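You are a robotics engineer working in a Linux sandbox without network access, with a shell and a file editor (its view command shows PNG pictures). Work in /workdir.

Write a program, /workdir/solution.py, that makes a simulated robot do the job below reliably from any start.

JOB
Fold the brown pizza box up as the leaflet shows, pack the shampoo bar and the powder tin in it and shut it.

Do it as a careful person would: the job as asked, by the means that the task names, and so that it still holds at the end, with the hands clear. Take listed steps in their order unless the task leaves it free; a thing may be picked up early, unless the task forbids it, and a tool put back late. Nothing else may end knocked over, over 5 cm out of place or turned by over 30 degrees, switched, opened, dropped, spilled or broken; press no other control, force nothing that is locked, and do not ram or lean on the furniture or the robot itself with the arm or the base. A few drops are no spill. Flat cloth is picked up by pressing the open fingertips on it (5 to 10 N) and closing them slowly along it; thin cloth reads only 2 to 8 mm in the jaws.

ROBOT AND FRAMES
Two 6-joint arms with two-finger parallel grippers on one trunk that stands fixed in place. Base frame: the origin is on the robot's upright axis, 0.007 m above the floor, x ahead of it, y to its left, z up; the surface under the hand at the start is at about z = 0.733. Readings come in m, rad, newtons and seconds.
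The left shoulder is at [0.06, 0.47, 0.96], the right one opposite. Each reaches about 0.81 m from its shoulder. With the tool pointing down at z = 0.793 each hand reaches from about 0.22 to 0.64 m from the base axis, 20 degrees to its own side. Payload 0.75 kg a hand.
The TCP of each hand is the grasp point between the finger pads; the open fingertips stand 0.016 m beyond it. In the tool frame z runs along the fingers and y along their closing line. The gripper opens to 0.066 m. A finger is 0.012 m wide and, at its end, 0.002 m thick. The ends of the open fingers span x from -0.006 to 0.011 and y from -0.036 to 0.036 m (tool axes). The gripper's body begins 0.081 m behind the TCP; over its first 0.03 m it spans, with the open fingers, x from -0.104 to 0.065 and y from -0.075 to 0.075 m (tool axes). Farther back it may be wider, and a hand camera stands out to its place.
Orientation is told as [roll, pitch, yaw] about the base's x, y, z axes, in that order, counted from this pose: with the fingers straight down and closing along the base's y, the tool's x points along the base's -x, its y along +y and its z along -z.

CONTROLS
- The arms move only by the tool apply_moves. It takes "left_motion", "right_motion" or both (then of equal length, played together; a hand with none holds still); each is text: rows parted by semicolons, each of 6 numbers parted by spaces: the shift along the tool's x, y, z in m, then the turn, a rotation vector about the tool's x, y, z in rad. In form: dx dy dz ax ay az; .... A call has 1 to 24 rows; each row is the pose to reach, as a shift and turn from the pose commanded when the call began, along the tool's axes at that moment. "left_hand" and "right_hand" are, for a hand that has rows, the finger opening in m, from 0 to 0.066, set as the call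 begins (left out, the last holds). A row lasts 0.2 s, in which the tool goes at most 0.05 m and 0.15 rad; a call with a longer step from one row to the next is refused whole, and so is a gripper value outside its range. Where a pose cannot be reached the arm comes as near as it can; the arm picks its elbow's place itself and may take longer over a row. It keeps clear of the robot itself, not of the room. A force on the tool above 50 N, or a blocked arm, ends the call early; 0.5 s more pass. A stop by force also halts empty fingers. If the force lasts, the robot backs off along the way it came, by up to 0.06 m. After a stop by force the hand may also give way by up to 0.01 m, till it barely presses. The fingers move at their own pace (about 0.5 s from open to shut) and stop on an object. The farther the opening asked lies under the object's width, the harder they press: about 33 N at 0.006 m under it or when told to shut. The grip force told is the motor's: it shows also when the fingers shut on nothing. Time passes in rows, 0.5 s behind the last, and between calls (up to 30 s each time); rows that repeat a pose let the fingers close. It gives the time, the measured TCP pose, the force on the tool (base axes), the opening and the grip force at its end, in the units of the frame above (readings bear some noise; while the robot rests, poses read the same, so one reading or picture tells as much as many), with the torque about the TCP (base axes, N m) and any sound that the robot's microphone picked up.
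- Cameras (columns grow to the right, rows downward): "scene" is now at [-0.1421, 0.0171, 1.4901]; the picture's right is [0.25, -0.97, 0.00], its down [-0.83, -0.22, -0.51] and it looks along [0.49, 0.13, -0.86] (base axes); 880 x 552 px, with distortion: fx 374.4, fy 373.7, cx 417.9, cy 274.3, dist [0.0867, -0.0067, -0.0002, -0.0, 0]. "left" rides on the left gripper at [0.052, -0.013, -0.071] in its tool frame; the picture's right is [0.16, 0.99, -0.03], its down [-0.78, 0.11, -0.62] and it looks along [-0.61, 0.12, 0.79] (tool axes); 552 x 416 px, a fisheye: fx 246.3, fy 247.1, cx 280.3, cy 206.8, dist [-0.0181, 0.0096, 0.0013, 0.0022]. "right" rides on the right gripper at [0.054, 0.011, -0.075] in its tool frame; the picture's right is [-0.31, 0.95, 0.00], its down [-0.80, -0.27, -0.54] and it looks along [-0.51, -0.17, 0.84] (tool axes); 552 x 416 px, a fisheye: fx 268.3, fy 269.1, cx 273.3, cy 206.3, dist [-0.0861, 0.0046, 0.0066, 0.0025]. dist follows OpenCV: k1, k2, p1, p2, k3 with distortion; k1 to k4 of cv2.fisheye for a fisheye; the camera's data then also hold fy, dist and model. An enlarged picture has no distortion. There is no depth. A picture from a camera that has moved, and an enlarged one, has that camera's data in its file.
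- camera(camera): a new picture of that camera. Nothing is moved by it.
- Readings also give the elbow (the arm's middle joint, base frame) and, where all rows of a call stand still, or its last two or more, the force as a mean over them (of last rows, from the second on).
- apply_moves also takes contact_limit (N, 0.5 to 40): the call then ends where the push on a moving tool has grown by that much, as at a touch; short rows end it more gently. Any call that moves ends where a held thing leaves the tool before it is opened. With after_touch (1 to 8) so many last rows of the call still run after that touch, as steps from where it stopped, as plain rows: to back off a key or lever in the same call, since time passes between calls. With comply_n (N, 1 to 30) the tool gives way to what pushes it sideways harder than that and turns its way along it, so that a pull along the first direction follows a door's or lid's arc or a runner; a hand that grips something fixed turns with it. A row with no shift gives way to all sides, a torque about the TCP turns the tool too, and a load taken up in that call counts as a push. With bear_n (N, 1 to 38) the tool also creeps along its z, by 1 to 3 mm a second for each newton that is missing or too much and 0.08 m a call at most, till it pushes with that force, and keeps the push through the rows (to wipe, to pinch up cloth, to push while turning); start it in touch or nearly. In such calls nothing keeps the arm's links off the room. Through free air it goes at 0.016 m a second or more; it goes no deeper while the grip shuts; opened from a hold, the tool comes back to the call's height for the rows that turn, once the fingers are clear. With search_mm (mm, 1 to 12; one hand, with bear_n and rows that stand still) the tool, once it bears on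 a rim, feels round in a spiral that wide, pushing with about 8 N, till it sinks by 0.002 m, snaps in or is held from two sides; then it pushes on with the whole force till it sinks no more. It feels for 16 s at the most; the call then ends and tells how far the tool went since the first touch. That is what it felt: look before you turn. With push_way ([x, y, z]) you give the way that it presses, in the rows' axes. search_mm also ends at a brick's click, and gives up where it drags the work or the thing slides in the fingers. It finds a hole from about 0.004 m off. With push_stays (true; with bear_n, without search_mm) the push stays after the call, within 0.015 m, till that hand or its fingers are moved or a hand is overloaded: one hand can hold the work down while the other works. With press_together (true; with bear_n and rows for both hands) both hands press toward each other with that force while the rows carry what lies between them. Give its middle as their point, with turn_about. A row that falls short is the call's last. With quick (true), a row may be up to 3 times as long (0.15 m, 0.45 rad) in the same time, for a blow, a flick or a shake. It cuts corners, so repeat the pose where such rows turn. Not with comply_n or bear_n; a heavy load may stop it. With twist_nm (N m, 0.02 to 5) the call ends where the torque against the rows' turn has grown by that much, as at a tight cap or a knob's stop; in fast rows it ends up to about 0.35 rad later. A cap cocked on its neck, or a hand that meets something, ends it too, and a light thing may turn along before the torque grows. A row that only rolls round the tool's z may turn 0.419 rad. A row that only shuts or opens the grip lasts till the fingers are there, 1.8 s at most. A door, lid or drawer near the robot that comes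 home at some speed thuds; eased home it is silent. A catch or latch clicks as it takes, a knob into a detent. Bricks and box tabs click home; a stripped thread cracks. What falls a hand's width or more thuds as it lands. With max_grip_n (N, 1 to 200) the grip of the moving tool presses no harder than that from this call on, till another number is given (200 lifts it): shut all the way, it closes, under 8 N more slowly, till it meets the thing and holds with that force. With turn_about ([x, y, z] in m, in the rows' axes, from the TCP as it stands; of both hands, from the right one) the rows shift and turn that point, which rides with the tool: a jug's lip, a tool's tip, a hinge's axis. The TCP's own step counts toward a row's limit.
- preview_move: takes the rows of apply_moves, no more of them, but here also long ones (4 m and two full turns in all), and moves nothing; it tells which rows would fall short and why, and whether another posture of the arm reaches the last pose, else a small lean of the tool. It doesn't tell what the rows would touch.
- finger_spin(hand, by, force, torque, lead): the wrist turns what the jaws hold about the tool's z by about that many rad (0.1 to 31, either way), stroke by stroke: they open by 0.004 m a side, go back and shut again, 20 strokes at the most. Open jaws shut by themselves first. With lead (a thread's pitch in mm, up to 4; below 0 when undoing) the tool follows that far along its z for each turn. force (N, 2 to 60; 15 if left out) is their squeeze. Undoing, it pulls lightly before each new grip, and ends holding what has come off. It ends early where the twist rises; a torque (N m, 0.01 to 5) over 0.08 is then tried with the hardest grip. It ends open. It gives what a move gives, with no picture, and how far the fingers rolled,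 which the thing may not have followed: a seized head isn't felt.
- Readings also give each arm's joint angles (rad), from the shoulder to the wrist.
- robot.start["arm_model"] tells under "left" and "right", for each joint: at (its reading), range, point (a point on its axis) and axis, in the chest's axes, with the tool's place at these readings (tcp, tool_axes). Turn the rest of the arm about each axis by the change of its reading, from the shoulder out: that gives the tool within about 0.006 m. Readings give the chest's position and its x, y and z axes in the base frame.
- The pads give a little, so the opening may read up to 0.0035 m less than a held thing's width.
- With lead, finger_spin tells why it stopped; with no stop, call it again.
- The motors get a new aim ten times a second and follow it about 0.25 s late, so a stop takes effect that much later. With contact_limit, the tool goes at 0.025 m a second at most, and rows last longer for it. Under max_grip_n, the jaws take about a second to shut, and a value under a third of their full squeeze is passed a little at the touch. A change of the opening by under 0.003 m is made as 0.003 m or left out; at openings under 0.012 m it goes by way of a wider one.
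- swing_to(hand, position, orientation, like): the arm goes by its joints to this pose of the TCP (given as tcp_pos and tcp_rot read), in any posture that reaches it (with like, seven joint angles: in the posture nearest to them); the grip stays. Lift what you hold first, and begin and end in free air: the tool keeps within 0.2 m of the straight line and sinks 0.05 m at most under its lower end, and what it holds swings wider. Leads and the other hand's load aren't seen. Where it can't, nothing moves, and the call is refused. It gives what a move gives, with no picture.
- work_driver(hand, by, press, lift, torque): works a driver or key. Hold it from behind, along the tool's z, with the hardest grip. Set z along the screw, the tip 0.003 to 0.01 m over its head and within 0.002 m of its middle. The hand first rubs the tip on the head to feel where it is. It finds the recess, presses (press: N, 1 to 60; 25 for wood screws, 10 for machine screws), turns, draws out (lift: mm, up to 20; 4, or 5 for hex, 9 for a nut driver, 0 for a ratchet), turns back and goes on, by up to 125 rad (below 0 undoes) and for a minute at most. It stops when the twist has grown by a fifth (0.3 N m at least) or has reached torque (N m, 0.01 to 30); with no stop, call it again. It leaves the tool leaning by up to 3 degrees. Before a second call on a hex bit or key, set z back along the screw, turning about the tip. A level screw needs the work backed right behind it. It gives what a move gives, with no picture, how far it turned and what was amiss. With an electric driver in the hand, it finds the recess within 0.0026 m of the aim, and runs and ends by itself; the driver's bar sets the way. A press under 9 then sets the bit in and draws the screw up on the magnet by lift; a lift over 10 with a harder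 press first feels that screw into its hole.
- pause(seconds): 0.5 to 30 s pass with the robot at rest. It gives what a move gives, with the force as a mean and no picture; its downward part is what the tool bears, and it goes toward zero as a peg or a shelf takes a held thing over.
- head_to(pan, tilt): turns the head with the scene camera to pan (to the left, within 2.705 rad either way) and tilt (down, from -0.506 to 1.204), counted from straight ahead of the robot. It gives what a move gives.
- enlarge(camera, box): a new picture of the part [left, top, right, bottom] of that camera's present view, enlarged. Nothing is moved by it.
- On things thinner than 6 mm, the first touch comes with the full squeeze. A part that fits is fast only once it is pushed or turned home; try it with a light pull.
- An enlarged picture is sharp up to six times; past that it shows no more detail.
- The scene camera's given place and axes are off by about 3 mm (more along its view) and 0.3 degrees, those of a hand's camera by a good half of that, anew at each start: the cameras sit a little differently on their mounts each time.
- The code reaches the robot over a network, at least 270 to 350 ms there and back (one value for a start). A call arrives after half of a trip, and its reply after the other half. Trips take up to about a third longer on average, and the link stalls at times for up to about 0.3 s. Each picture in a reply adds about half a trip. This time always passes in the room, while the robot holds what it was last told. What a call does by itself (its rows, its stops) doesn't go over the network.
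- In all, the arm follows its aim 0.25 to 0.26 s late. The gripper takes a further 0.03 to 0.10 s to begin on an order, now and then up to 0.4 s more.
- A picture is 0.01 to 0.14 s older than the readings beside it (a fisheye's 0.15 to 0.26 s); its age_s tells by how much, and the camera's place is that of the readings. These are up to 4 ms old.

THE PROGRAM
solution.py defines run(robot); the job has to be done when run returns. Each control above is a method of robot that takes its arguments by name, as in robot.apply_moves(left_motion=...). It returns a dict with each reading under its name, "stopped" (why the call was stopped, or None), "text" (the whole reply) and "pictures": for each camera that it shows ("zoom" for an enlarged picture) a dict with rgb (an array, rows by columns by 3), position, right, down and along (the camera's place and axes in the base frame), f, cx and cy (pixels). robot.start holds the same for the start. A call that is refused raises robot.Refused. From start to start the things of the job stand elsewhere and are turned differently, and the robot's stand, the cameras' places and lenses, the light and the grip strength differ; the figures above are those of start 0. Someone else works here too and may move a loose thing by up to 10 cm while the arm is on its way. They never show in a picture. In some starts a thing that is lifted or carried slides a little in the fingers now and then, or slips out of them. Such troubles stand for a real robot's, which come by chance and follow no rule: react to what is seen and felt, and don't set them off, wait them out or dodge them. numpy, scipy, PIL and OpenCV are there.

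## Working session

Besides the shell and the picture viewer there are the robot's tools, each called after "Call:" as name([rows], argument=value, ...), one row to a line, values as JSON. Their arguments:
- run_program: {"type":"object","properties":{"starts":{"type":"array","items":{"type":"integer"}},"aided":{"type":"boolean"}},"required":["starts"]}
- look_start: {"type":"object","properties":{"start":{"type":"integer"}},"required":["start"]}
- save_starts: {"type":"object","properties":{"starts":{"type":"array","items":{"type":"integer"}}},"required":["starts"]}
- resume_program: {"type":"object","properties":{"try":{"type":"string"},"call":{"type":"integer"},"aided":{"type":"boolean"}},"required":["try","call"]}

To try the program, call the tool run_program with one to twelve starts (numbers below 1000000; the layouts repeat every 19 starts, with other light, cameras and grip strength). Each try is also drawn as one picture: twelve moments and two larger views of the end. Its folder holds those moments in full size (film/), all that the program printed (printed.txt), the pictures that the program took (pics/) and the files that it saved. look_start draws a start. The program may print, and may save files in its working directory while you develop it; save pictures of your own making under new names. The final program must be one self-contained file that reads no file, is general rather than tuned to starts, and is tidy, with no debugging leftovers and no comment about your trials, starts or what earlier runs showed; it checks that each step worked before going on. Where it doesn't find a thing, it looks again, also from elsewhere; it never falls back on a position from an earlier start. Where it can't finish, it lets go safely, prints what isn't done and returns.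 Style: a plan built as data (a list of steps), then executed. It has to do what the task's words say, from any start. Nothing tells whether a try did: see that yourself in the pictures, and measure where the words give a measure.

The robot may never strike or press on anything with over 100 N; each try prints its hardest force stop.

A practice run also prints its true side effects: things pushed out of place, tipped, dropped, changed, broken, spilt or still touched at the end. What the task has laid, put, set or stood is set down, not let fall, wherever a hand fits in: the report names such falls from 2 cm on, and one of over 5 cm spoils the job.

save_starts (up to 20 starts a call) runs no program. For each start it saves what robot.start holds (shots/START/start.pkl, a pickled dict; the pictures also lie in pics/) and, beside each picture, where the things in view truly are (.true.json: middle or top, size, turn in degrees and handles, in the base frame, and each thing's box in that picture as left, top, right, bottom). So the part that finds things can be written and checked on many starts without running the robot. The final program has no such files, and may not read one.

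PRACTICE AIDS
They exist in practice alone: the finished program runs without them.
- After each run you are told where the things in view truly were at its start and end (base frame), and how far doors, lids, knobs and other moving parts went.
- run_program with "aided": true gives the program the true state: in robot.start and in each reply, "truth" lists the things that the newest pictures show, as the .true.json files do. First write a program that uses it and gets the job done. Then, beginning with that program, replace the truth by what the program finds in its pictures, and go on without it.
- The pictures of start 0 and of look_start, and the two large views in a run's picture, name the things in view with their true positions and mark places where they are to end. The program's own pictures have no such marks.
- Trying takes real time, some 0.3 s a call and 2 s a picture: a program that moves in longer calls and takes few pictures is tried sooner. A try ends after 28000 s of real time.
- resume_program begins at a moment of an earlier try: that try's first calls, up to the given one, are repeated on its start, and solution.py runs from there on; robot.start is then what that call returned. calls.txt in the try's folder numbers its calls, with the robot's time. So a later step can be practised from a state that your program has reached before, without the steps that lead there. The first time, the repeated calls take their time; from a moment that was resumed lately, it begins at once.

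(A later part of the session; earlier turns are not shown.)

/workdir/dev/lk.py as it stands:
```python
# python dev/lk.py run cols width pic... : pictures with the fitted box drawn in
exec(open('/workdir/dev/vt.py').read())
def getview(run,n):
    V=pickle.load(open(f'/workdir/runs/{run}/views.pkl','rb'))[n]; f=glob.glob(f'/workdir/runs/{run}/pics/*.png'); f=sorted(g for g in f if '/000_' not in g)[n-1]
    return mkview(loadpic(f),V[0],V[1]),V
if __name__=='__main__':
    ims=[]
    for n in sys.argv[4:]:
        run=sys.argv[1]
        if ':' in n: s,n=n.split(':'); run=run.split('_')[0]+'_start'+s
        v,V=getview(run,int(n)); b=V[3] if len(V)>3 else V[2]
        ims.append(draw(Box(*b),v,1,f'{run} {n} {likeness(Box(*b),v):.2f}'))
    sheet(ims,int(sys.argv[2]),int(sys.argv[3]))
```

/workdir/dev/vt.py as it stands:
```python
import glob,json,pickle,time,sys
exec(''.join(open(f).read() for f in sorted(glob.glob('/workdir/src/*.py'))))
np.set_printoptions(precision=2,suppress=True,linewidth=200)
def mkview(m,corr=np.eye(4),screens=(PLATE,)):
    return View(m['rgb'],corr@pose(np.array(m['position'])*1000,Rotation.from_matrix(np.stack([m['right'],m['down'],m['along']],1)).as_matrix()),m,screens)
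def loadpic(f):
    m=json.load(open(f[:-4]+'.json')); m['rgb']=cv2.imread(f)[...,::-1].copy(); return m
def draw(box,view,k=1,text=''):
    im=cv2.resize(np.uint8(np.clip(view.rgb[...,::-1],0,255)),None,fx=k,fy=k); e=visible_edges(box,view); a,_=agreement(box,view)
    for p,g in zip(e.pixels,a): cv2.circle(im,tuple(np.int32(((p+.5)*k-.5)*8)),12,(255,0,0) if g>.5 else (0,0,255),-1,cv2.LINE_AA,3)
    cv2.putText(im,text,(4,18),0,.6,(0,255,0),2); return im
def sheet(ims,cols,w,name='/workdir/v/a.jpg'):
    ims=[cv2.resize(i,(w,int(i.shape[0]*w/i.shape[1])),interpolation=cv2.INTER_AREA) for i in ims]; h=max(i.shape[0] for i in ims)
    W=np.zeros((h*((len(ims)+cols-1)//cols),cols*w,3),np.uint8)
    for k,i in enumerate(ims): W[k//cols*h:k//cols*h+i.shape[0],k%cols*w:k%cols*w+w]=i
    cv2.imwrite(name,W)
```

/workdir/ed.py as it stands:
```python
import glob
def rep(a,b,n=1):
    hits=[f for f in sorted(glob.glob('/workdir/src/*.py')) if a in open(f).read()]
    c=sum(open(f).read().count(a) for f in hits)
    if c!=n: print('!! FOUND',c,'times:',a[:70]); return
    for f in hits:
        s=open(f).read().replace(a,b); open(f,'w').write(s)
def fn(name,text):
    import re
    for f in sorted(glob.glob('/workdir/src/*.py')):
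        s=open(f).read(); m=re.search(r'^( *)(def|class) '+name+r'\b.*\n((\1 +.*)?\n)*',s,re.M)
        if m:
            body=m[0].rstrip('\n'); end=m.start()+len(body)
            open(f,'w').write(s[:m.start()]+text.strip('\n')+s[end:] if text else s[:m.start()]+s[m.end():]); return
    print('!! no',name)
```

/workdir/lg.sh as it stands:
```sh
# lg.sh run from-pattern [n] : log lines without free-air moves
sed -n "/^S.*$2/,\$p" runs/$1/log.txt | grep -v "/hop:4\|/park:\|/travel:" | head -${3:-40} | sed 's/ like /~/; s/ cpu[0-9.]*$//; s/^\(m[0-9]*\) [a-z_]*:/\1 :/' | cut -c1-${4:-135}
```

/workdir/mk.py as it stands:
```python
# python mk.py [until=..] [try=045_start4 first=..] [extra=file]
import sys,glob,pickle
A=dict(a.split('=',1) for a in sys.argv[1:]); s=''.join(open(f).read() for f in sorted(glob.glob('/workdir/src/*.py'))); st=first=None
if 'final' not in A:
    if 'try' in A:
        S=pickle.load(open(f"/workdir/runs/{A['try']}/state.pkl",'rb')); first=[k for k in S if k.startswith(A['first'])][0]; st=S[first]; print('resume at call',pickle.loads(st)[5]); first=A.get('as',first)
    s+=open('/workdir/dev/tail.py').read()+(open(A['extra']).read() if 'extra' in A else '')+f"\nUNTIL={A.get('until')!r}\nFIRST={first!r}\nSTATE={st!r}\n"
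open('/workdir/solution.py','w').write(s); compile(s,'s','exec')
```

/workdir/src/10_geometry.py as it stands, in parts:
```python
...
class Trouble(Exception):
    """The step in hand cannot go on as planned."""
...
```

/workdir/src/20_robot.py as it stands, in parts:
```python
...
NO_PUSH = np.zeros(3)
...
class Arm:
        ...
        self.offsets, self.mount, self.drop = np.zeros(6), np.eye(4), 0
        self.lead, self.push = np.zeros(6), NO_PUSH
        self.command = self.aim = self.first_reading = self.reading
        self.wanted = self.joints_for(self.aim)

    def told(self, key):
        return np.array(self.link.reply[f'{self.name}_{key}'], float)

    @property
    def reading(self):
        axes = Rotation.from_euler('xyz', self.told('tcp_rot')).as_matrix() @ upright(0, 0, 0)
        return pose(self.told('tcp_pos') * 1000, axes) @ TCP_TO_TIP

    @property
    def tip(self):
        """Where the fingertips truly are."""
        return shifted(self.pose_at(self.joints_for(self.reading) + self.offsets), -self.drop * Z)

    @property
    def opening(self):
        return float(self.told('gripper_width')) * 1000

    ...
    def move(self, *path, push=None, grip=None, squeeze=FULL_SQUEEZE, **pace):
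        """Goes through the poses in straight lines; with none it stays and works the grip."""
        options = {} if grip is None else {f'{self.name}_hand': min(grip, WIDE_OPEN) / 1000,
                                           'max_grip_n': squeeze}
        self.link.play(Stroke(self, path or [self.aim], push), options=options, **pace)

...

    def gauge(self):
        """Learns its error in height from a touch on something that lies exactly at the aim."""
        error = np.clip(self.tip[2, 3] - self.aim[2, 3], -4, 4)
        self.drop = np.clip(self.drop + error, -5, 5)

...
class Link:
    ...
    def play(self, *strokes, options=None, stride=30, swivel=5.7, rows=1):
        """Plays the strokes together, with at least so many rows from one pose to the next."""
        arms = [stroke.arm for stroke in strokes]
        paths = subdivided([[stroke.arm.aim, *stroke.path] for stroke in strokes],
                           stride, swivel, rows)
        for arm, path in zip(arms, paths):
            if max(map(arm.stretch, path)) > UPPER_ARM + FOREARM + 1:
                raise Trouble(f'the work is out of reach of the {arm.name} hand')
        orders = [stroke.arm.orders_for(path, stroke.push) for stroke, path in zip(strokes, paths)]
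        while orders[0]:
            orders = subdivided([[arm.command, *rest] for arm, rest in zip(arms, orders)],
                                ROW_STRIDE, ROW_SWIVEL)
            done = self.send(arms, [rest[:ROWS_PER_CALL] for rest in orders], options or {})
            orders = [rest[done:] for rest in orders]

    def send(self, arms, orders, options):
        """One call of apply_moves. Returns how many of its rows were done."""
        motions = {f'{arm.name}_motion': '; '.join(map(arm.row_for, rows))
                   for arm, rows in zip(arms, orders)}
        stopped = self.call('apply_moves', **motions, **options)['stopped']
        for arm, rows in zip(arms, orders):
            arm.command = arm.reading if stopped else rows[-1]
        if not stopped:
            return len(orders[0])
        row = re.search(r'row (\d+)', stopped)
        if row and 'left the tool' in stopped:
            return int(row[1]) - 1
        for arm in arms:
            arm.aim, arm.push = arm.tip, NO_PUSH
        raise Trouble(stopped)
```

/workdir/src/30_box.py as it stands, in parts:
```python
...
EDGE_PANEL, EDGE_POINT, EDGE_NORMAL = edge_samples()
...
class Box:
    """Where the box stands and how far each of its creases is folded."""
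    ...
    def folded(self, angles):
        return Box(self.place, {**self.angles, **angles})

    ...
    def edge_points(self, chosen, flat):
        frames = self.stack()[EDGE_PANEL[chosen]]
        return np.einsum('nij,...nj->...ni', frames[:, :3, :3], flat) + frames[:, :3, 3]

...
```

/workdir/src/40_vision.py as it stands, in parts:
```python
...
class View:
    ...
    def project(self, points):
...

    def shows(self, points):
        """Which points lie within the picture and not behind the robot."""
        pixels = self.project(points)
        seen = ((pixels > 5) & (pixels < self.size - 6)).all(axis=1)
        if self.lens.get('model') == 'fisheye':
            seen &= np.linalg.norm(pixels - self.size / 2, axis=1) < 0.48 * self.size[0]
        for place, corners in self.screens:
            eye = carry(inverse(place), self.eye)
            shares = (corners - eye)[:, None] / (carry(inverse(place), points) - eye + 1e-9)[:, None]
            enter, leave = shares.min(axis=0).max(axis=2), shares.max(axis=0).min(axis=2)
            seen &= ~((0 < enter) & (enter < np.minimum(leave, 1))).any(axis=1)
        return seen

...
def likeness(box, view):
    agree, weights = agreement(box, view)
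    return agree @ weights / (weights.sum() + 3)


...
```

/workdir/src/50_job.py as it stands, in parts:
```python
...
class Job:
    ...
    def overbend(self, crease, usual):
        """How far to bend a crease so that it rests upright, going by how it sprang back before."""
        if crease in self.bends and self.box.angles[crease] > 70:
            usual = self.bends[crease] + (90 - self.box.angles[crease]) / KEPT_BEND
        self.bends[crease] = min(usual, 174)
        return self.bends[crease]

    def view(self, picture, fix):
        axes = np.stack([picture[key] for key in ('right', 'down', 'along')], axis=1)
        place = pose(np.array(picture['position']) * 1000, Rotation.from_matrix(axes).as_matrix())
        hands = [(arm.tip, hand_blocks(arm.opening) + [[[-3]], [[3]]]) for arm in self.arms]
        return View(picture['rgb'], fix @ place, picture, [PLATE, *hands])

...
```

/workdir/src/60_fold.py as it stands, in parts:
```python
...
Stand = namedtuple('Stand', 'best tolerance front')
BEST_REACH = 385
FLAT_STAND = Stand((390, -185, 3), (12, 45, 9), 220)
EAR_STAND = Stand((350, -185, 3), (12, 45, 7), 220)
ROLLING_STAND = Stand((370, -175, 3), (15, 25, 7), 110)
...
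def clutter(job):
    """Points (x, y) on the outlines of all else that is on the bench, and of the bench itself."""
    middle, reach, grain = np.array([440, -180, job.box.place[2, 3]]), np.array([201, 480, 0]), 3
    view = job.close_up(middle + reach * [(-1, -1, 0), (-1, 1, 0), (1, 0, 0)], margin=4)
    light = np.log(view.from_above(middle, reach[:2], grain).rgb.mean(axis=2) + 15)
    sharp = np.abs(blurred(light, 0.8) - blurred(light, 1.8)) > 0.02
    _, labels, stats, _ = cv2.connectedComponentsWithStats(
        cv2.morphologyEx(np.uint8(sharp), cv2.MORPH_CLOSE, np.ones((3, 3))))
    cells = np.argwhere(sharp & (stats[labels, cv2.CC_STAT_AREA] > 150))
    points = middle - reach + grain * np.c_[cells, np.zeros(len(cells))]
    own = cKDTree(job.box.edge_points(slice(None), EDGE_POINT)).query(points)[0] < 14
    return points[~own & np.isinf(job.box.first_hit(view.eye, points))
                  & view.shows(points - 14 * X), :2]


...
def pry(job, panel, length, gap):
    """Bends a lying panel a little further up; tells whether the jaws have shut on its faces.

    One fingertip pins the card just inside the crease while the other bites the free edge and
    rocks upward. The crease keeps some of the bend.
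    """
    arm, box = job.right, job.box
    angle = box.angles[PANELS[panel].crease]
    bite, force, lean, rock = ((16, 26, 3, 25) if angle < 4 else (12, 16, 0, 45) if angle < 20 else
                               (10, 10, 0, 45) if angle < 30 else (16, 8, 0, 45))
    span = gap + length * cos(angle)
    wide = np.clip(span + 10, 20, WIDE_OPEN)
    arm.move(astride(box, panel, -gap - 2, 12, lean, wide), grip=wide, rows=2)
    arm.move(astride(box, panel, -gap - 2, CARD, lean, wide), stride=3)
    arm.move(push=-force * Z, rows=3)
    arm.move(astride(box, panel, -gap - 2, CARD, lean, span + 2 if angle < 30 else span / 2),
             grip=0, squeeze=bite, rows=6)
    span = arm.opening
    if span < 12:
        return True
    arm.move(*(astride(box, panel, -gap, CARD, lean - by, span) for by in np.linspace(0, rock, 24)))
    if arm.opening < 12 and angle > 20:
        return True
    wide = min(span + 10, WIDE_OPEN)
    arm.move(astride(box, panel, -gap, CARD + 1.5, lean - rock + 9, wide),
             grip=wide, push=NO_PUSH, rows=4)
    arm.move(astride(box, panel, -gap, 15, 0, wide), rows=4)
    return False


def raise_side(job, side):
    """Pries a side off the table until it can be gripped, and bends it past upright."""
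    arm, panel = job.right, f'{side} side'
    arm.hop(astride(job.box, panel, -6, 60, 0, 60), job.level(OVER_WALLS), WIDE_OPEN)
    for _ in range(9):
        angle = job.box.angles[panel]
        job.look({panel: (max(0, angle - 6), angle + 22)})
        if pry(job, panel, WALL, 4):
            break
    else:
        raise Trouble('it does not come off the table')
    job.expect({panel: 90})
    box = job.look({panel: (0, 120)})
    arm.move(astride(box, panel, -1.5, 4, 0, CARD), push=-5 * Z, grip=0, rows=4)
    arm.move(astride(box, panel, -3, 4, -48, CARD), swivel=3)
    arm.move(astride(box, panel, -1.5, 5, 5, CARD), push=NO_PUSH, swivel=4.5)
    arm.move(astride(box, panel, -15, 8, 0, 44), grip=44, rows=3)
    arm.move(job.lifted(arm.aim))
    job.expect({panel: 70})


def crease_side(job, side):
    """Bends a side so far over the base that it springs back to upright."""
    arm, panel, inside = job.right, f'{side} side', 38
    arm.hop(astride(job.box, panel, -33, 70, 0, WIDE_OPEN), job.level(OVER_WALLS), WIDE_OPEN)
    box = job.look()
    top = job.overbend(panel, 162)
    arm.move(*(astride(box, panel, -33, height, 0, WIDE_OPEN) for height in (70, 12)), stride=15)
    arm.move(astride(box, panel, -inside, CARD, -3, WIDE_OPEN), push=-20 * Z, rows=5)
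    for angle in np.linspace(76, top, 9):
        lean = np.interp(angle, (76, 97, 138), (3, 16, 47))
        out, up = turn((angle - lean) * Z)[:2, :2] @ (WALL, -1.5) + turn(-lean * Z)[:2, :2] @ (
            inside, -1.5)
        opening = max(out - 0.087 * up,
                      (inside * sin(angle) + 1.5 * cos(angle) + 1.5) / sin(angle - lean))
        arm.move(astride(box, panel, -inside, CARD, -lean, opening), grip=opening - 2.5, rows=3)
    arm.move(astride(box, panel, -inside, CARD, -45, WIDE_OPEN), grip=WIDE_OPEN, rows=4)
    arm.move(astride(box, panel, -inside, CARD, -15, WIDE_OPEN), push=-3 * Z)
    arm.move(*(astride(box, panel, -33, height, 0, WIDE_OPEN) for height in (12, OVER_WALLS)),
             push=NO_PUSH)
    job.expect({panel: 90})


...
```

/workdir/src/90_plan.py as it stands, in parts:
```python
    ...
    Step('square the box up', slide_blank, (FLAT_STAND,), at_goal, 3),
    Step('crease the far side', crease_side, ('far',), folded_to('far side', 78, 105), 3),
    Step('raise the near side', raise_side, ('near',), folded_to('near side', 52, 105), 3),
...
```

View /workdir/v/a.jpg

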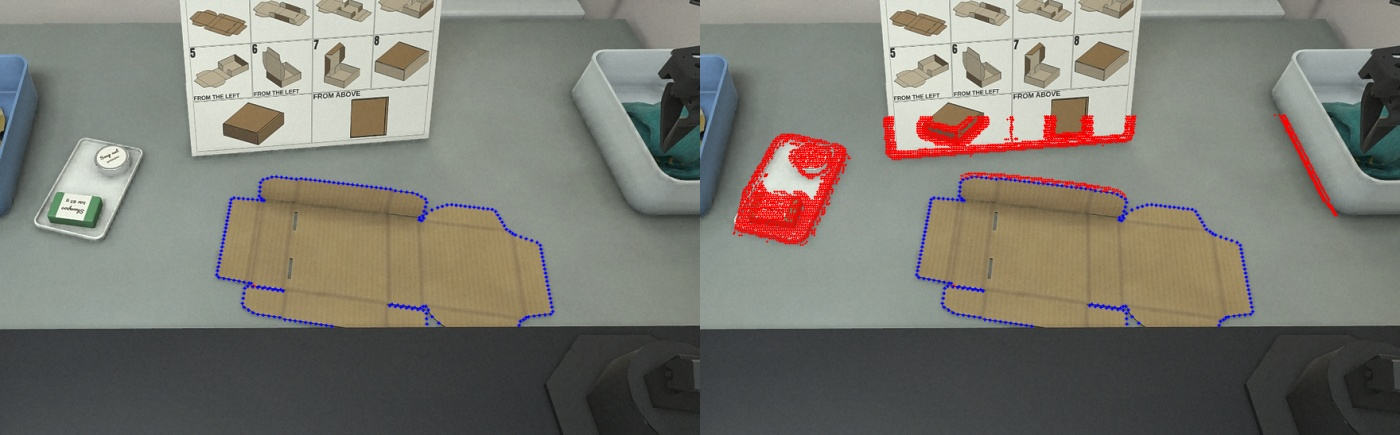

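Call:
resume_program(try="048_start2", call=160)

```text
start 2: the program ran to its end; ended at 400 s after 34 calls; force stops 0; side effects: none; picture: runs/049_start2/film.png
truly, at the start (base frame, m): brown pizza box middle [0.41, -0.067, 0.741], turned 177.0 degrees; shampoo bar middle [0.423, 0.24, 0.754], turned 81.0 degrees; brown pizza box inside top [0.41, -0.069, 0.742], turned 177.0 degrees; powder tin middle [0.528, 0.192, 0.752], turned -56.0 degrees; brown pizza box right side middle [0.304, -0.061, 0.741], turned to -0.0 degrees (shut 90.0, open 0.0); brown pizza box right back ear middle [0.299, -0.161, 0.741], turned to 0.0 degrees (shut 90.0, open 0.0); brown pizza box right front ear middle [0.31, 0.041, 0.741], turned to -0.0 degrees (shut 90.0, open 0.0); brown pizza box back wall middle [0.404, -0.168, 0.741], turned to -0.0 degrees (shut 90.0, open 0.0); brown pizza box front wall middle [0.416, 0.034, 0.741], turned to -0.0 degrees (shut 90.0, open 0.0); brown pizza box wall top middle [0.417, 0.061, 0.741], turned to -0.0 degrees (shut 90.0, open 0.0); brown pizza box inner wall middle [0.419, 0.088, 0.741], turned to 0.0 degrees (shut 90.0, open 0.0); brown pizza box left side middle [0.515, -0.073, 0.741], turned to -0.0 degrees (shut 90.0, open 0.0); brown pizza box left back ear middle [0.509, -0.173, 0.741], turned to 0.0 degrees (shut 90.0, open 0.0); brown pizza box right lid wing middle [0.303, -0.261, 0.741], turned to 0.0 degrees (shut 90.0, open 0.0); brown pizza box left front ear middle [0.521, 0.029, 0.741], turned to -0.0 degrees (shut 90.0, open 0.0); brown pizza box lid middle [0.399, -0.263, 0.741], turned to 0.0 degrees (shut 90.0, open 0.0)
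truly, at the end (base frame, m): brown pizza box middle [0.351, -0.174, 0.741], turned 171.0 degrees; shampoo bar middle [0.423, 0.24, 0.754], turned 81.0 degrees; brown pizza box inside top [0.351, -0.176, 0.742], turned 171.0 degrees; powder tin middle [0.528, 0.192, 0.752], turned -56.0 degrees; brown pizza box left front ear middle [0.456, -0.087, 0.763], turned to -0.1 degrees (shut 90.0, open 0.0); brown pizza box left side middle [0.439, -0.188, 0.764], turned to 71.7 degrees (shut 90.0, open 0.0); brown pizza box front wall middle [0.367, -0.074, 0.741], turned to 0.8 degrees (shut 90.0, open 0.0); brown pizza box wall top middle [0.372, -0.047, 0.741], turned to 0.0 degrees (shut 90.0, open 0.0); brown pizza box inner wall middle [0.376, -0.021, 0.742], turned to 0.0 degrees (shut 90.0, open 0.0); brown pizza box left back ear middle [0.423, -0.287, 0.763], turned to -0.1 degrees (shut 90.0, open 0.0); brown pizza box right front ear middle [0.264, -0.056, 0.741], turned to 0.8 degrees (shut 90.0, open 0.0); brown pizza box right side middle [0.247, -0.157, 0.741], turned to 0.3 degrees (shut 90.0, open 0.0); brown pizza box back wall middle [0.335, -0.273, 0.741], turned to -0.1 degrees (shut 90.0, open 0.0); leaflet middle [0.661, -0.143, 0.872], turned -85.0 degrees; brown pizza box right back ear middle [0.231, -0.256, 0.741], turned to 0.2 degrees (shut 90.0, open 0.0); brown pizza box lid flap middle [0.305, -0.457, 0.741], turned to 0.0 degrees (shut 90.0, open 0.0)
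truly, parts that move: brown pizza box right side turns from 90 (shut) to 0 (open) degrees: -0 at the start, -0 to 0.3 on the way, 0.3 at the end; brown pizza box right back ear turns from 90 (shut) to 0 (open) degrees: 0 at the start, 0 to 0.2 on the way, 0.2 at the end; brown pizza box right front ear turns from 90 (shut) to 0 (open) degrees: -0 at the start, -0 to 0.8 on the way, 0.8 at the end; brown pizza box back wall turns from 90 (shut) to 0 (open) degrees: -0 at the start, -0.6 to -0 on the way, -0.1 at the end; brown pizza box front wall turns from 90 (shut) to 0 (open) degrees: -0 at the start, -0 to 0.8 on the way, 0.8 at the end; brown pizza box wall top turns from 90 (shut) to 0 (open) degrees: -0 at the start, -0 to -0 on the way, 0 at the end; brown pizza box inner wall turns from 90 (shut) to 0 (open) degrees: 0 at the start, 0 to 0 on the way, 0 at the end; brown pizza box left side turns from 90 (shut) to 0 (open) degrees: -0 at the start, -0 to 134.1 on the way, 71.7 at the end
right -185 3 spin90 220 right hand would fall short: row 21, 22, 23 (row 21: the arm would meet the robot's body; short by 0.003 m and 0.0 rad; no clear posture reaches the last pose from here; it does with the tool turned by [0.0, 0.524, 0.0] rad about the base axes)
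right -185 28 spin90 211 right hand would fall short: row 22, 23 (row 22: the arm would meet the robot's body; short by 0.01 m and 0.0 
right -185 28 spin0 None every row is in reach
right -185 28 spin45 220 right hand would fall short: row 21, 22, 23 (row 21: the arm would meet the robot's body; short by 0.003 m and
right -185 28 spin180 None every row is in reach
right -185 3 spin0 220 right hand would fall short: row 21, 22, 23 (row 21: the arm would meet the robot's body; short by 0.006 m and
right -185 3 spin180 None every row is in reach
right -320 3 spin75 238 right hand would fall short: row 19, 20, 21, 22, 23 (row 19: the arm would meet the robot's body; short by 0.0
right -400 28 spin90 229 right hand would fall short: row 20, 21, 22, 23 (row 20: the arm would meet the robot's body; short by 0.003 m
right -400 28 spin180 256 right hand would fall short: row 17, 18, 19, 20, 21, 22, 23 (row 17: the arm would meet the robot's body; shor
right -400 120 spin90 None every row is in reach
right -185 10 lean 310 right hand would fall short: row 11, 12, 13, 14, 15, 16, 17, 18, 19, 20, 21, 22, 23 (row 11: the arm would mee
left 0 3 scoop 229 left hand would fall short: row 20, 21, 22, 23 (row 20: the arm would meet the robot's body; short by 0.007 m 
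left 0 3 hold 238 left hand would fall short: row 19, 20, 21, 22, 23 (row 19: the arm would meet the robot's body; short by 0.01
left -130 50 press 247 left hand would fall short: row 18, 19, 20, 21, 22, 23 (row 18: the arm would meet the robot's body; short by
```

```bash
cd /workdir && grep "^S\|^L.*fs\|pry:20\|pry:15\|drag_blank:4\|raise_side:1[3-6]" runs/048_start2/log.txt | sed -n 3,36p | sed 's/raise_side//' | cut -c1-125; python - <<'EOF'
from ed import *
rep('''    own = cKDTree(job.box.edge_points(slice(None), EDGE_POINT)).query(points)[0] < 14
''','''    outline = view.onto_level(job.box.edge_points(slice(None), EDGE_POINT), middle[2])
    own = cKDTree(outline).query(points)[0] < 14
''')
rep('''    def shows(self''','''    def onto_level(self, points, height):
        """Where the lines of sight through some points meet a level plane."""
        rays = points - self.eye
        return self.eye + rays * (height - self.eye[2]) / rays[..., 2:]

    def shows(self''')
rep("Stand((350, -185, 3), (12, 45, 7), 220)","Stand((360, -185, 3), (10, 45, 7), 220)")
rep("Stand((390, -185, 3), (12, 45, 9), 220)","Stand((395, -185, 3), (10, 45, 9), 220)")
rep('''    top = job.overbend(panel, 162)
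    arm.move(*(astride''','''    arm.move(*(astride''')
rep("np.linspace(76, top, 9)","np.linspace(78, 141, 7)")
rep("side', 78, 105)","side', 75, 105)",2)
rep('''            orders = [rest[done:] for rest in orders]
''','''            orders = [rest[done:] for rest in orders]
        for arm in arms:
            if np.linalg.norm(arm.miss) > 25:
                arm.give_way()
                raise Trouble(f'the {arm.name} hand did not get where it was sent')
''')
rep('''        for arm in arms:
            arm.aim, arm.push = arm.tip, NO_PUSH
''','''        for arm in arms:
            arm.give_way()
''')
rep('''    @property
    def opening''','''    @property
    def miss(self):
        return self.tip[:3, 3] - self.aim[:3, 3]

    @property
    def opening''')
rep('''    def gauge(self''','''    def give_way(self):
        self.aim, self.push = self.tip, NO_PUSH

    def gauge(self''')
rep('''        error = np.clip(self.tip[2, 3] - self.aim[2, 3], -4, 4)
        self.drop = np.clip(self.drop + error, -5, 5)''','''        self.drop = np.clip(self.drop + self.miss[2], -4, 4)''')
EOF
python mk.py try=048_start2 first=square
```

```text
S63 t146 drag it within reach | [410. -67. 741.] 177.0 
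m72 drag_blank:4 r [-7.2 -164 3 ] e[-1.3 3.7 0 ] w66.0 F[5 5 1] box[409 -142 741 173]
m87 drag_blank:4 r [-4.8 -89.1 2.8] e[-0.9 3.2 -0.2] w66.0 F[4 5 1] box[403 -168 741 174]
S90 t193 raise the far side | [ 403. -169.  741.] 174.0 
L93 pic32 err[-1.5  1.8  0.1] fs 0/0 like 0.98 cpu0.2
m97 :7/pry:15 r [107.2 -1.6 2.2] e[4.8 -1.6 0.6] w50.8 F[11 6 15] box[406 -169 741 174]
m98 :7/pry:20 r [86 -4.7 3.1] e[-15 -4.7 -9.4] w0.0 F[1 4 15] box[408 -169 741 172]
L101 pic33 err[-2.1  1.1 -0.3] fs 0/0 like 0.98 cpu0.2
m105 :7/pry:15 r [107.7 -2.9 2.1] e[5.2 -2.9 0.5] w50.8 F[11 6 15] box[401 -171 741 172]
m106 :7/pry:20 r [87.9 -6.1 3.1] e[-13.2 -6.1 -9.4] w0.0 F[1 4 13] box[401 -173 741 172]
L109 pic34 err[-1.4  1.7  0.5] fs 0/0 like 0.98 cpu0.2
m113 :7/pry:15 r [107.5 -2.6 2.1] e[5 -2.6 0.5] w50.3 F[8 2 16] box[390 -172 741 172]
m114 :7/pry:20 r [88.1 -5.1 3.1] e[-12.7 -5.1 -9.4] w0.0 F[2 5 12]
L117 pic35 err[-1.4  1.2  0.2] fs 0/0 like 0.98 cpu0.2
m121 :7/pry:15 r [106.9 -2.1 1.9] e[4.4 -2.1 0.3] w50.7 F[11 5 15] box[380 -171 741 172]
m122 :7/pry:20 r [86.2 -5 2.9] e[-14.8 -5 -9.6] w0.0 F[-2 4 13] box[379 -173 741 171]
L125 pic36 err[-1.3  1.8  0.3] fs 0/0 like 0.97 cpu0.2
m129 :7/pry:15 r [107.7 -3.1 2 ] e[5.2 -3.1 0.4] w49.6 F[10 4 14] box[370 -172 741 172]
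m130 :7/pry:20 r [100.7 -6.8 11.8] e[0.2 -6.8 -0.5] w45.1 F[10 5 13] fs=24 box[363 -172 741 171]
L133 pic37 err[-1.3  1.3 -0.2] fs 6/5 like 0.98 cpu0.2
m137 :7/pry:15 r [102.9 -2.3 3 ] e[0.5 -2.3 -0 ] w46.1 F[5 3 5] box[354 -173 741 172]
m138 :7/pry:20 r [94.2 -2.5 20.8] e[0.4 -2.5 1.5] w41.7 F[-4 -6 24] fs=50 box[352 -172 741 171]
L141 pic38 err[-2.1  1.   0.5] fs 21/20 like 0.98 cpu0.2
m145 :7/pry:15 r [101.7 -1.5 2.9] e[0.8 -1.5 -0.1] w42.8 F[7 4 3] box[349 -172 741 171]
m146 :7/pry:20 r [93.7 -1.8 19.4] e[1.1 -1.8 1.3] w38.9 F[-2 -3 16] fs=68
L149 pic39 err[-1.6  1.6  0.2] fs 33/32 like 0.98 cpu0.2
m153 :7/pry:15 r [86 -1.3 5.7] e[-0.6 -1.3 2.7] w3.1 F[3 2 3] fs=84 box[350 -172 741 171]
L154 pic40 err[-1.4  1.6 -0.2] fs 82/87 like 0.98 cpu0.6
m155 :13 r [82 -1.3 5.7] e[0.5 -1.3 1.7] w2.0 F[6 4 1] fs=88
m156 :14 r [79.6 -1.2 4.7] e[0.1 -1.2 -0.4] w2.0 F[2 1 6] fs=134
m157 :15 r [83.5 -1.8 6.6] e[2 -1.8 1.7] w1.9 F[-6 -6 2] fs=85 box[351 -174 741 171]
m158 :16 r [89.8 -0.2 10.2] e[1.3 -0.2 2.2] w43.7 F[8 5 -3] fs=72
L160 pic41 err[-1.3  1.4 -0.2] fs 69/72 like 0.98 cpu0.5
S160 t332 square the box up | [ 351. -174.  741.] 171.0 fs=72
resume at call 160
```

Call:
resume_program(try="048_start2", call=160, aided=true)

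```text
start 2: the program ran to its end; ended at 799 s after 249 calls; force stops 0; side effects: none; picture: runs/050_start2/film.png
truly, at the start (base frame, m): brown pizza box middle [0.41, -0.067, 0.741], turned 177.0 degrees; shampoo bar middle [0.423, 0.24, 0.754], turned 81.0 degrees; brown pizza box inside top [0.41, -0.069, 0.742], turned 177.0 degrees; powder tin middle [0.528, 0.192, 0.752], turned -56.0 degrees; brown pizza box right side middle [0.304, -0.061, 0.741], turned to -0.0 degrees (shut 90.0, open 0.0); brown pizza box right back ear middle [0.299, -0.161, 0.741], turned to 0.0 degrees (shut 90.0, open 0.0); brown pizza box right front ear middle [0.31, 0.041, 0.741], turned to -0.0 degrees (shut 90.0, open 0.0); brown pizza box back wall middle [0.404, -0.168, 0.741], turned to -0.0 degrees (shut 90.0, open 0.0); brown pizza box front wall middle [0.416, 0.034, 0.741], turned to -0.0 degrees (shut 90.0, open 0.0); brown pizza box wall top middle [0.417, 0.061, 0.741], turned to -0.0 degrees (shut 90.0, open 0.0); brown pizza box inner wall middle [0.419, 0.088, 0.741], turned to 0.0 degrees (shut 90.0, open 0.0); brown pizza box left side middle [0.515, -0.073, 0.741], turned to -0.0 degrees (shut 90.0, open 0.0); brown pizza box left back ear middle [0.509, -0.173, 0.741], turned to 0.0 degrees (shut 90.0, open 0.0); brown pizza box right lid wing middle [0.303, -0.261, 0.741], turned to 0.0 degrees (shut 90.0, open 0.0); brown pizza box left front ear middle [0.521, 0.029, 0.741], turned to -0.0 degrees (shut 90.0, open 0.0); brown pizza box lid middle [0.399, -0.263, 0.741], turned to 0.0 degrees (shut 90.0, open 0.0)
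truly, at the end (base frame, m): brown pizza box middle [0.382, -0.162, 0.741], turned -167.0 degrees; shampoo bar middle [0.423, 0.24, 0.754], turned 81.0 degrees; brown pizza box inside top [0.382, -0.163, 0.742], turned -167.0 degrees; powder tin middle [0.528, 0.192, 0.752], turned -56.0 degrees; brown pizza box right lid wing middle [0.334, -0.378, 0.741], turned to 0.1 degrees (shut 90.0, open 0.0); brown pizza box lid flap middle [0.447, -0.441, 0.741], turned to 0.0 degrees (shut 90.0, open 0.0); brown pizza box lid middle [0.427, -0.353, 0.741], turned to 0.0 degrees (shut 90.0, open 0.0); brown pizza box right back ear middle [0.341, -0.251, 0.769], turned to 79.9 degrees (shut 90.0, open 0.0); laundry tub middle [0.564, 0.444, 0.783], turned -90.0 degrees; checked towel middle [0.588, 0.465, 0.766], its own corners [[0.5, 0.453, 0.744], [0.562, 0.376, 0.755], [0.713, 0.522, 0.809], [0.506, 0.431, 0.802]], 18% lying open; brown pizza box back wall middle [0.405, -0.26, 0.741], turned to 0.0 degrees (shut 90.0, open 0.0); brown pizza box left lid wing middle [0.52, -0.334, 0.741], turned to 0.2 degrees (shut 90.0, open 0.0); brown pizza box left back ear middle [0.458, -0.224, 0.77], turned to 80.4 degrees (shut 90.0, open 0.0); brown pizza box right side middle [0.298, -0.181, 0.764], turned to 79.4 degrees (shut 90.0, open 0.0); teal t-shirt middle [0.558, -0.74, 0.775], its own corners (two of the hem, then the upper outer ends) [[0.571, -0.822, 0.745], [0.554, -0.753, 0.745], [0.661, -0.693, 0.744], [0.483, -0.797, 0.744]], the middle of its top edge [0.583, -0.663, 0.749], 19% lying open; goods tray middle [0.478, 0.223, 0.745], turned -106.0 degrees
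truly, parts that move: brown pizza box right side turns from 90 (shut) to 0 (open) degrees: -0 at the start, -0 to 140.9 on the way, 79.4 at the end; brown pizza box right back ear turns from 90 (shut) to 0 (open) degrees: 0 at the start, -12.3 to 153.9 on the way, 79.9 at the end; brown pizza box right front ear turns from 90 (shut) to 0 (open) degrees: -0 at the start, -12.3 to 153.5 on the way, 79.9 at the end; brown pizza box back wall turns from 90 (shut) to 0 (open) degrees: -0 at the start, -1 to 0.3 on the way, 0 at the end; brown pizza box front wall turns from 90 (shut) to 0 (open) degrees: -0 at the start, -2.1 to 1 on the way, -0 at the end; brown pizza box wall top turns from 90 (shut) to 0 (open) degrees: -0 at the start, -0.1 to 9.7 on the way, 0 at the end; brown pizza box inner wall turns from 90 (shut) to 0 (open) degrees: 0 at the start, 0 to 20 on the way, 3.6 at the end; brown pizza box left side turns from 90 (shut) to 0 (open) degrees: -0 at the start, -0 to 137.5 on the way, 78 at the end
Trying to crease the far side: the check did not pass.
Trying to crease the near side: the check did not pass.
Trying to curl the front edge: the box is not to be made out.
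Trying to curl the front edge: the check did not pass.
Trying to curl the front edge: the check did not pass.
FAILED curl the front edge
```

```bash
cd /workdir && grep "^S\|^L.*/\|pry:20\|pry:15" runs/050_start2/log.txt | sed 's/raise_side//; s/ like /~/; s/ cpu.*//' | cut -c1-118; sh lg.sh 050_start2 "near front ear" 40 | grep "^m" | sed -n 8,18p
```

```text
S161 t332 square the box up | [ 351. -174.  741.] 171.0 fs=72
S174 t354 crease the far side | [ 393. -185.  741.] -177.0 fs=72
L190 pic8 err[-2.4  1.4  0.4] fs 73/76~0.98
L206 pic10 err[-1.6  1.7 -0.3] fs 75/78~0.98
S206 t403 raise the near side | [ 376. -188.  741.] -176.0 fs=78 nbe=1
L209 pic11 err[-1.6  1.7 -0.3] ns 0/0~0.91
m213 :7/pry:15 r [-105.5 -0.1 0.8] e[-3 -0.1 -0.8] w50.7 F[-5 -4 22] box[374 -188 741 -176]
m214 :7/pry:20 r [-102.6 0.7 12 ] e[-1.6 0.7 -0.5] w49.5 F[-13 -12 35] ns=26
L217 pic12 err[-1.7  1.9 -0.2] ns 7/7~0.86
m221 :7/pry:15 r [-103.9 -0.1 2.2] e[-1.6 -0.1 -0.8] w52.0 F[-5 -4 16] box[376 -186 741 -176]
m222 :7/pry:20 r [-96.1 3.3 19.3] e[-0.2 3.3 -2.1] w44.9 F[-12 -10 26] ns=51 box[379 -184 741 -177]
L225 pic13 err[-1.4  1.8 -0. ] ns 20/21~0.83
m229 :7/pry:15 r [-103.2 -0.4 2.6] e[-2.2 -0.4 -0.4] w42.8 F[-4 -4 12]
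m230 :7/pry:20 r [-92.6 3.1 18.3] e[-0 3.1 0.2] w40.6 F[-11 -8 18] ns=68 box[387 -181 741 -177]
L233 pic14 err[-2.   1.6  0.5] ns 31/32~0.81
m237 :7/pry:15 r [-88.3 0.5 2.4] e[-1.5 0.5 -0.6] w11.6 F[-5 -4 8] ns=74 box[388 -180 741 -177]
L238 pic15 err[-1.7  1.7 -0.4] ns 88/83~0.77
L244 pic16 err[-1.7  1.2  0.2] ns 60/70~0.90
S244 t477 crease the near side | [ 386. -178.  741.] -178.0 fs=77 ns=70
L260 pic18 err[-2.   1.6  0.4] ns 60/78~0.91
L276 pic20 err[-2.   1.4  0.3] ns 79/79~0.87
S276 t525 slide the box nearer | [ 405. -165.  741.] -178.0 fs=77 ns=79
S289 t548 fold the far front ear in | [ 386. -144.  741.] -167.0 fs=78 ns=79
L310 pic28 err[-1.1  1.3 -0. ] ffe 85/80~0.86
S310 t594 fold the far back ear in | [ 380. -147.  741.] -169.0 fs=77 ns=79 ffe=80
L323 pic30 err[-1.9  1.2 -0. ] fbe 79/81~0.85
S323 t622 fold the near front ear in | [ 380. -147.  741.] -169.0 fs=78 ns=79 ffe=80 fbe=81
L350 pic33 err[-1.8  1.  -0. ] nfe 82/80~0.89
S350 t679 fold the near back ear in | [ 381. -148.  741.] -169.0 fs=78 ns=79 ffe=80 nfe=80 fbe=81
L364 pic35 err[-1.7  1.  -0. ] nbe 79/80~0.87
S364 t713 curl the front edge | [ 381. -148.  741.] -169.0 fs=78 ns=80 ffe=80 nfe=80 fbe=81 nbe=80
m387 curl_front:7/pry:15 r [1.6 153.4 1.7] e[1.6 1 0 ] w51.5 F[6 13 16]
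m388 curl_front:7/pry:20 r [-0.9 148.6 11.9] e[-0.9 -4.7 -0.7] w49.0 F[6 9 15] roll=13 box[382 -150 741 -168]
L392 pic43 err[-2.1  1.2 -0.2] roll -1/0~0.72
m399 curl_front:7/pry:15 r [1.1 154.8 1.6] e[1.1 2.4 -0.1] w49.6 F[4 10 16] box[381 -151 741 -168]
m400 curl_front:7/pry:20 r [-3.5 149.4 11.5] e[-3.5 -3 -0.8] w43.3 F[5 9 16] roll=12 box[382 -157 741 -167]
L404 pic45 err[-1.9  1.3  0.1] roll 0/2~0.72
S409 t799 end | [ 382. -162.  741.] -167.0 fs=78 ns=79 ffe=80 nfe=80 fbe=80 nbe=80 roll=2
m337 :19/hop:5 r [-78.7 112.1 63.3] e[2.8 -3.2 -0.7] w66.0 F[-2 -7 2]
m339 :22 r [-79.6 116 35.5] e[1.9 0.7 1.5] w66.0 F[0 2 2]
m340 :24 r [-73.7 115 34.2] e[-0.9 0.6 0.2] w30.1 F[-5 -7 1] nfe=11
m341 :24 r [-65.4 114.2 34 ] e[-1 2.5 -0 ] w23.1 F[-5 -7 1] ns=84 nfe=19
m342 :24 r [-58.8 109.6 34.2] e[-2 2.3 0.2] w17.3 F[-5 -7 2] nfe=30
m343 :24 r [-52 103.9 34.3] e[-1.7 2.5 0.3] w11.6 F[-4 -5 2] nfe=43
m344 :25 r [-50.2 103.3 29.5] e[-1.3 3.6 1.5] w11.4 F[-1 1 2] ns=86
m345 :26 r [-48.4 101.5 28.6] e[0.5 1.8 0.6] w2.6 F[-1 1 2] nfe=51
m346 :27 r [-61.7 34.3 28.1] e[2 -1 0.1] w2.4 F[5 5 -3] ns=89 nfe=154 box[381 -148 743 -169]
m347 :28 r [-37.3 71.5 28 ] e[2.2 -0.3 -0 ] w2.4 F[-2 -6 2] nfe=92 box[381 -148 741 -169]
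m348 :29 r [-38.8 72.6 28.3] e[0.7 0.7 0.3] w30.3 F[-4 -6 1] ns=79 nfe=80
```

```bash
cd /workdir && python - <<'EOF'
exec(open('dev/lk.py').read().split("if __name__")[0])
r='050_start2'; ims=[]
for n in (14,18,35,43):
    v,V=getview(r,n); b=Box(*V[3]).folded(V[5]); ims.append(draw(b,v,1,f'{n} {likeness(b,v):.2f}'))
    if n==35: ims.append(cv2.cvtColor(np.uint8(np.clip(v.brown*500+60,0,255)),cv2.COLOR_GRAY2BGR))
v,V=getview(r,22)
class J: box=Box(*V[2]); close_up=lambda s,*a,**k:v
j=J(); j.clutter=c=clutter(j); im=draw(j.box,v)
for u in v.project(np.c_[c,np.full(len(c),742)]): cv2.circle(im,tuple(np.int32(u)),1,(0,0,255),-1)
sheet(ims+[im],2,880)
EOF
```

```text
(no output)
```

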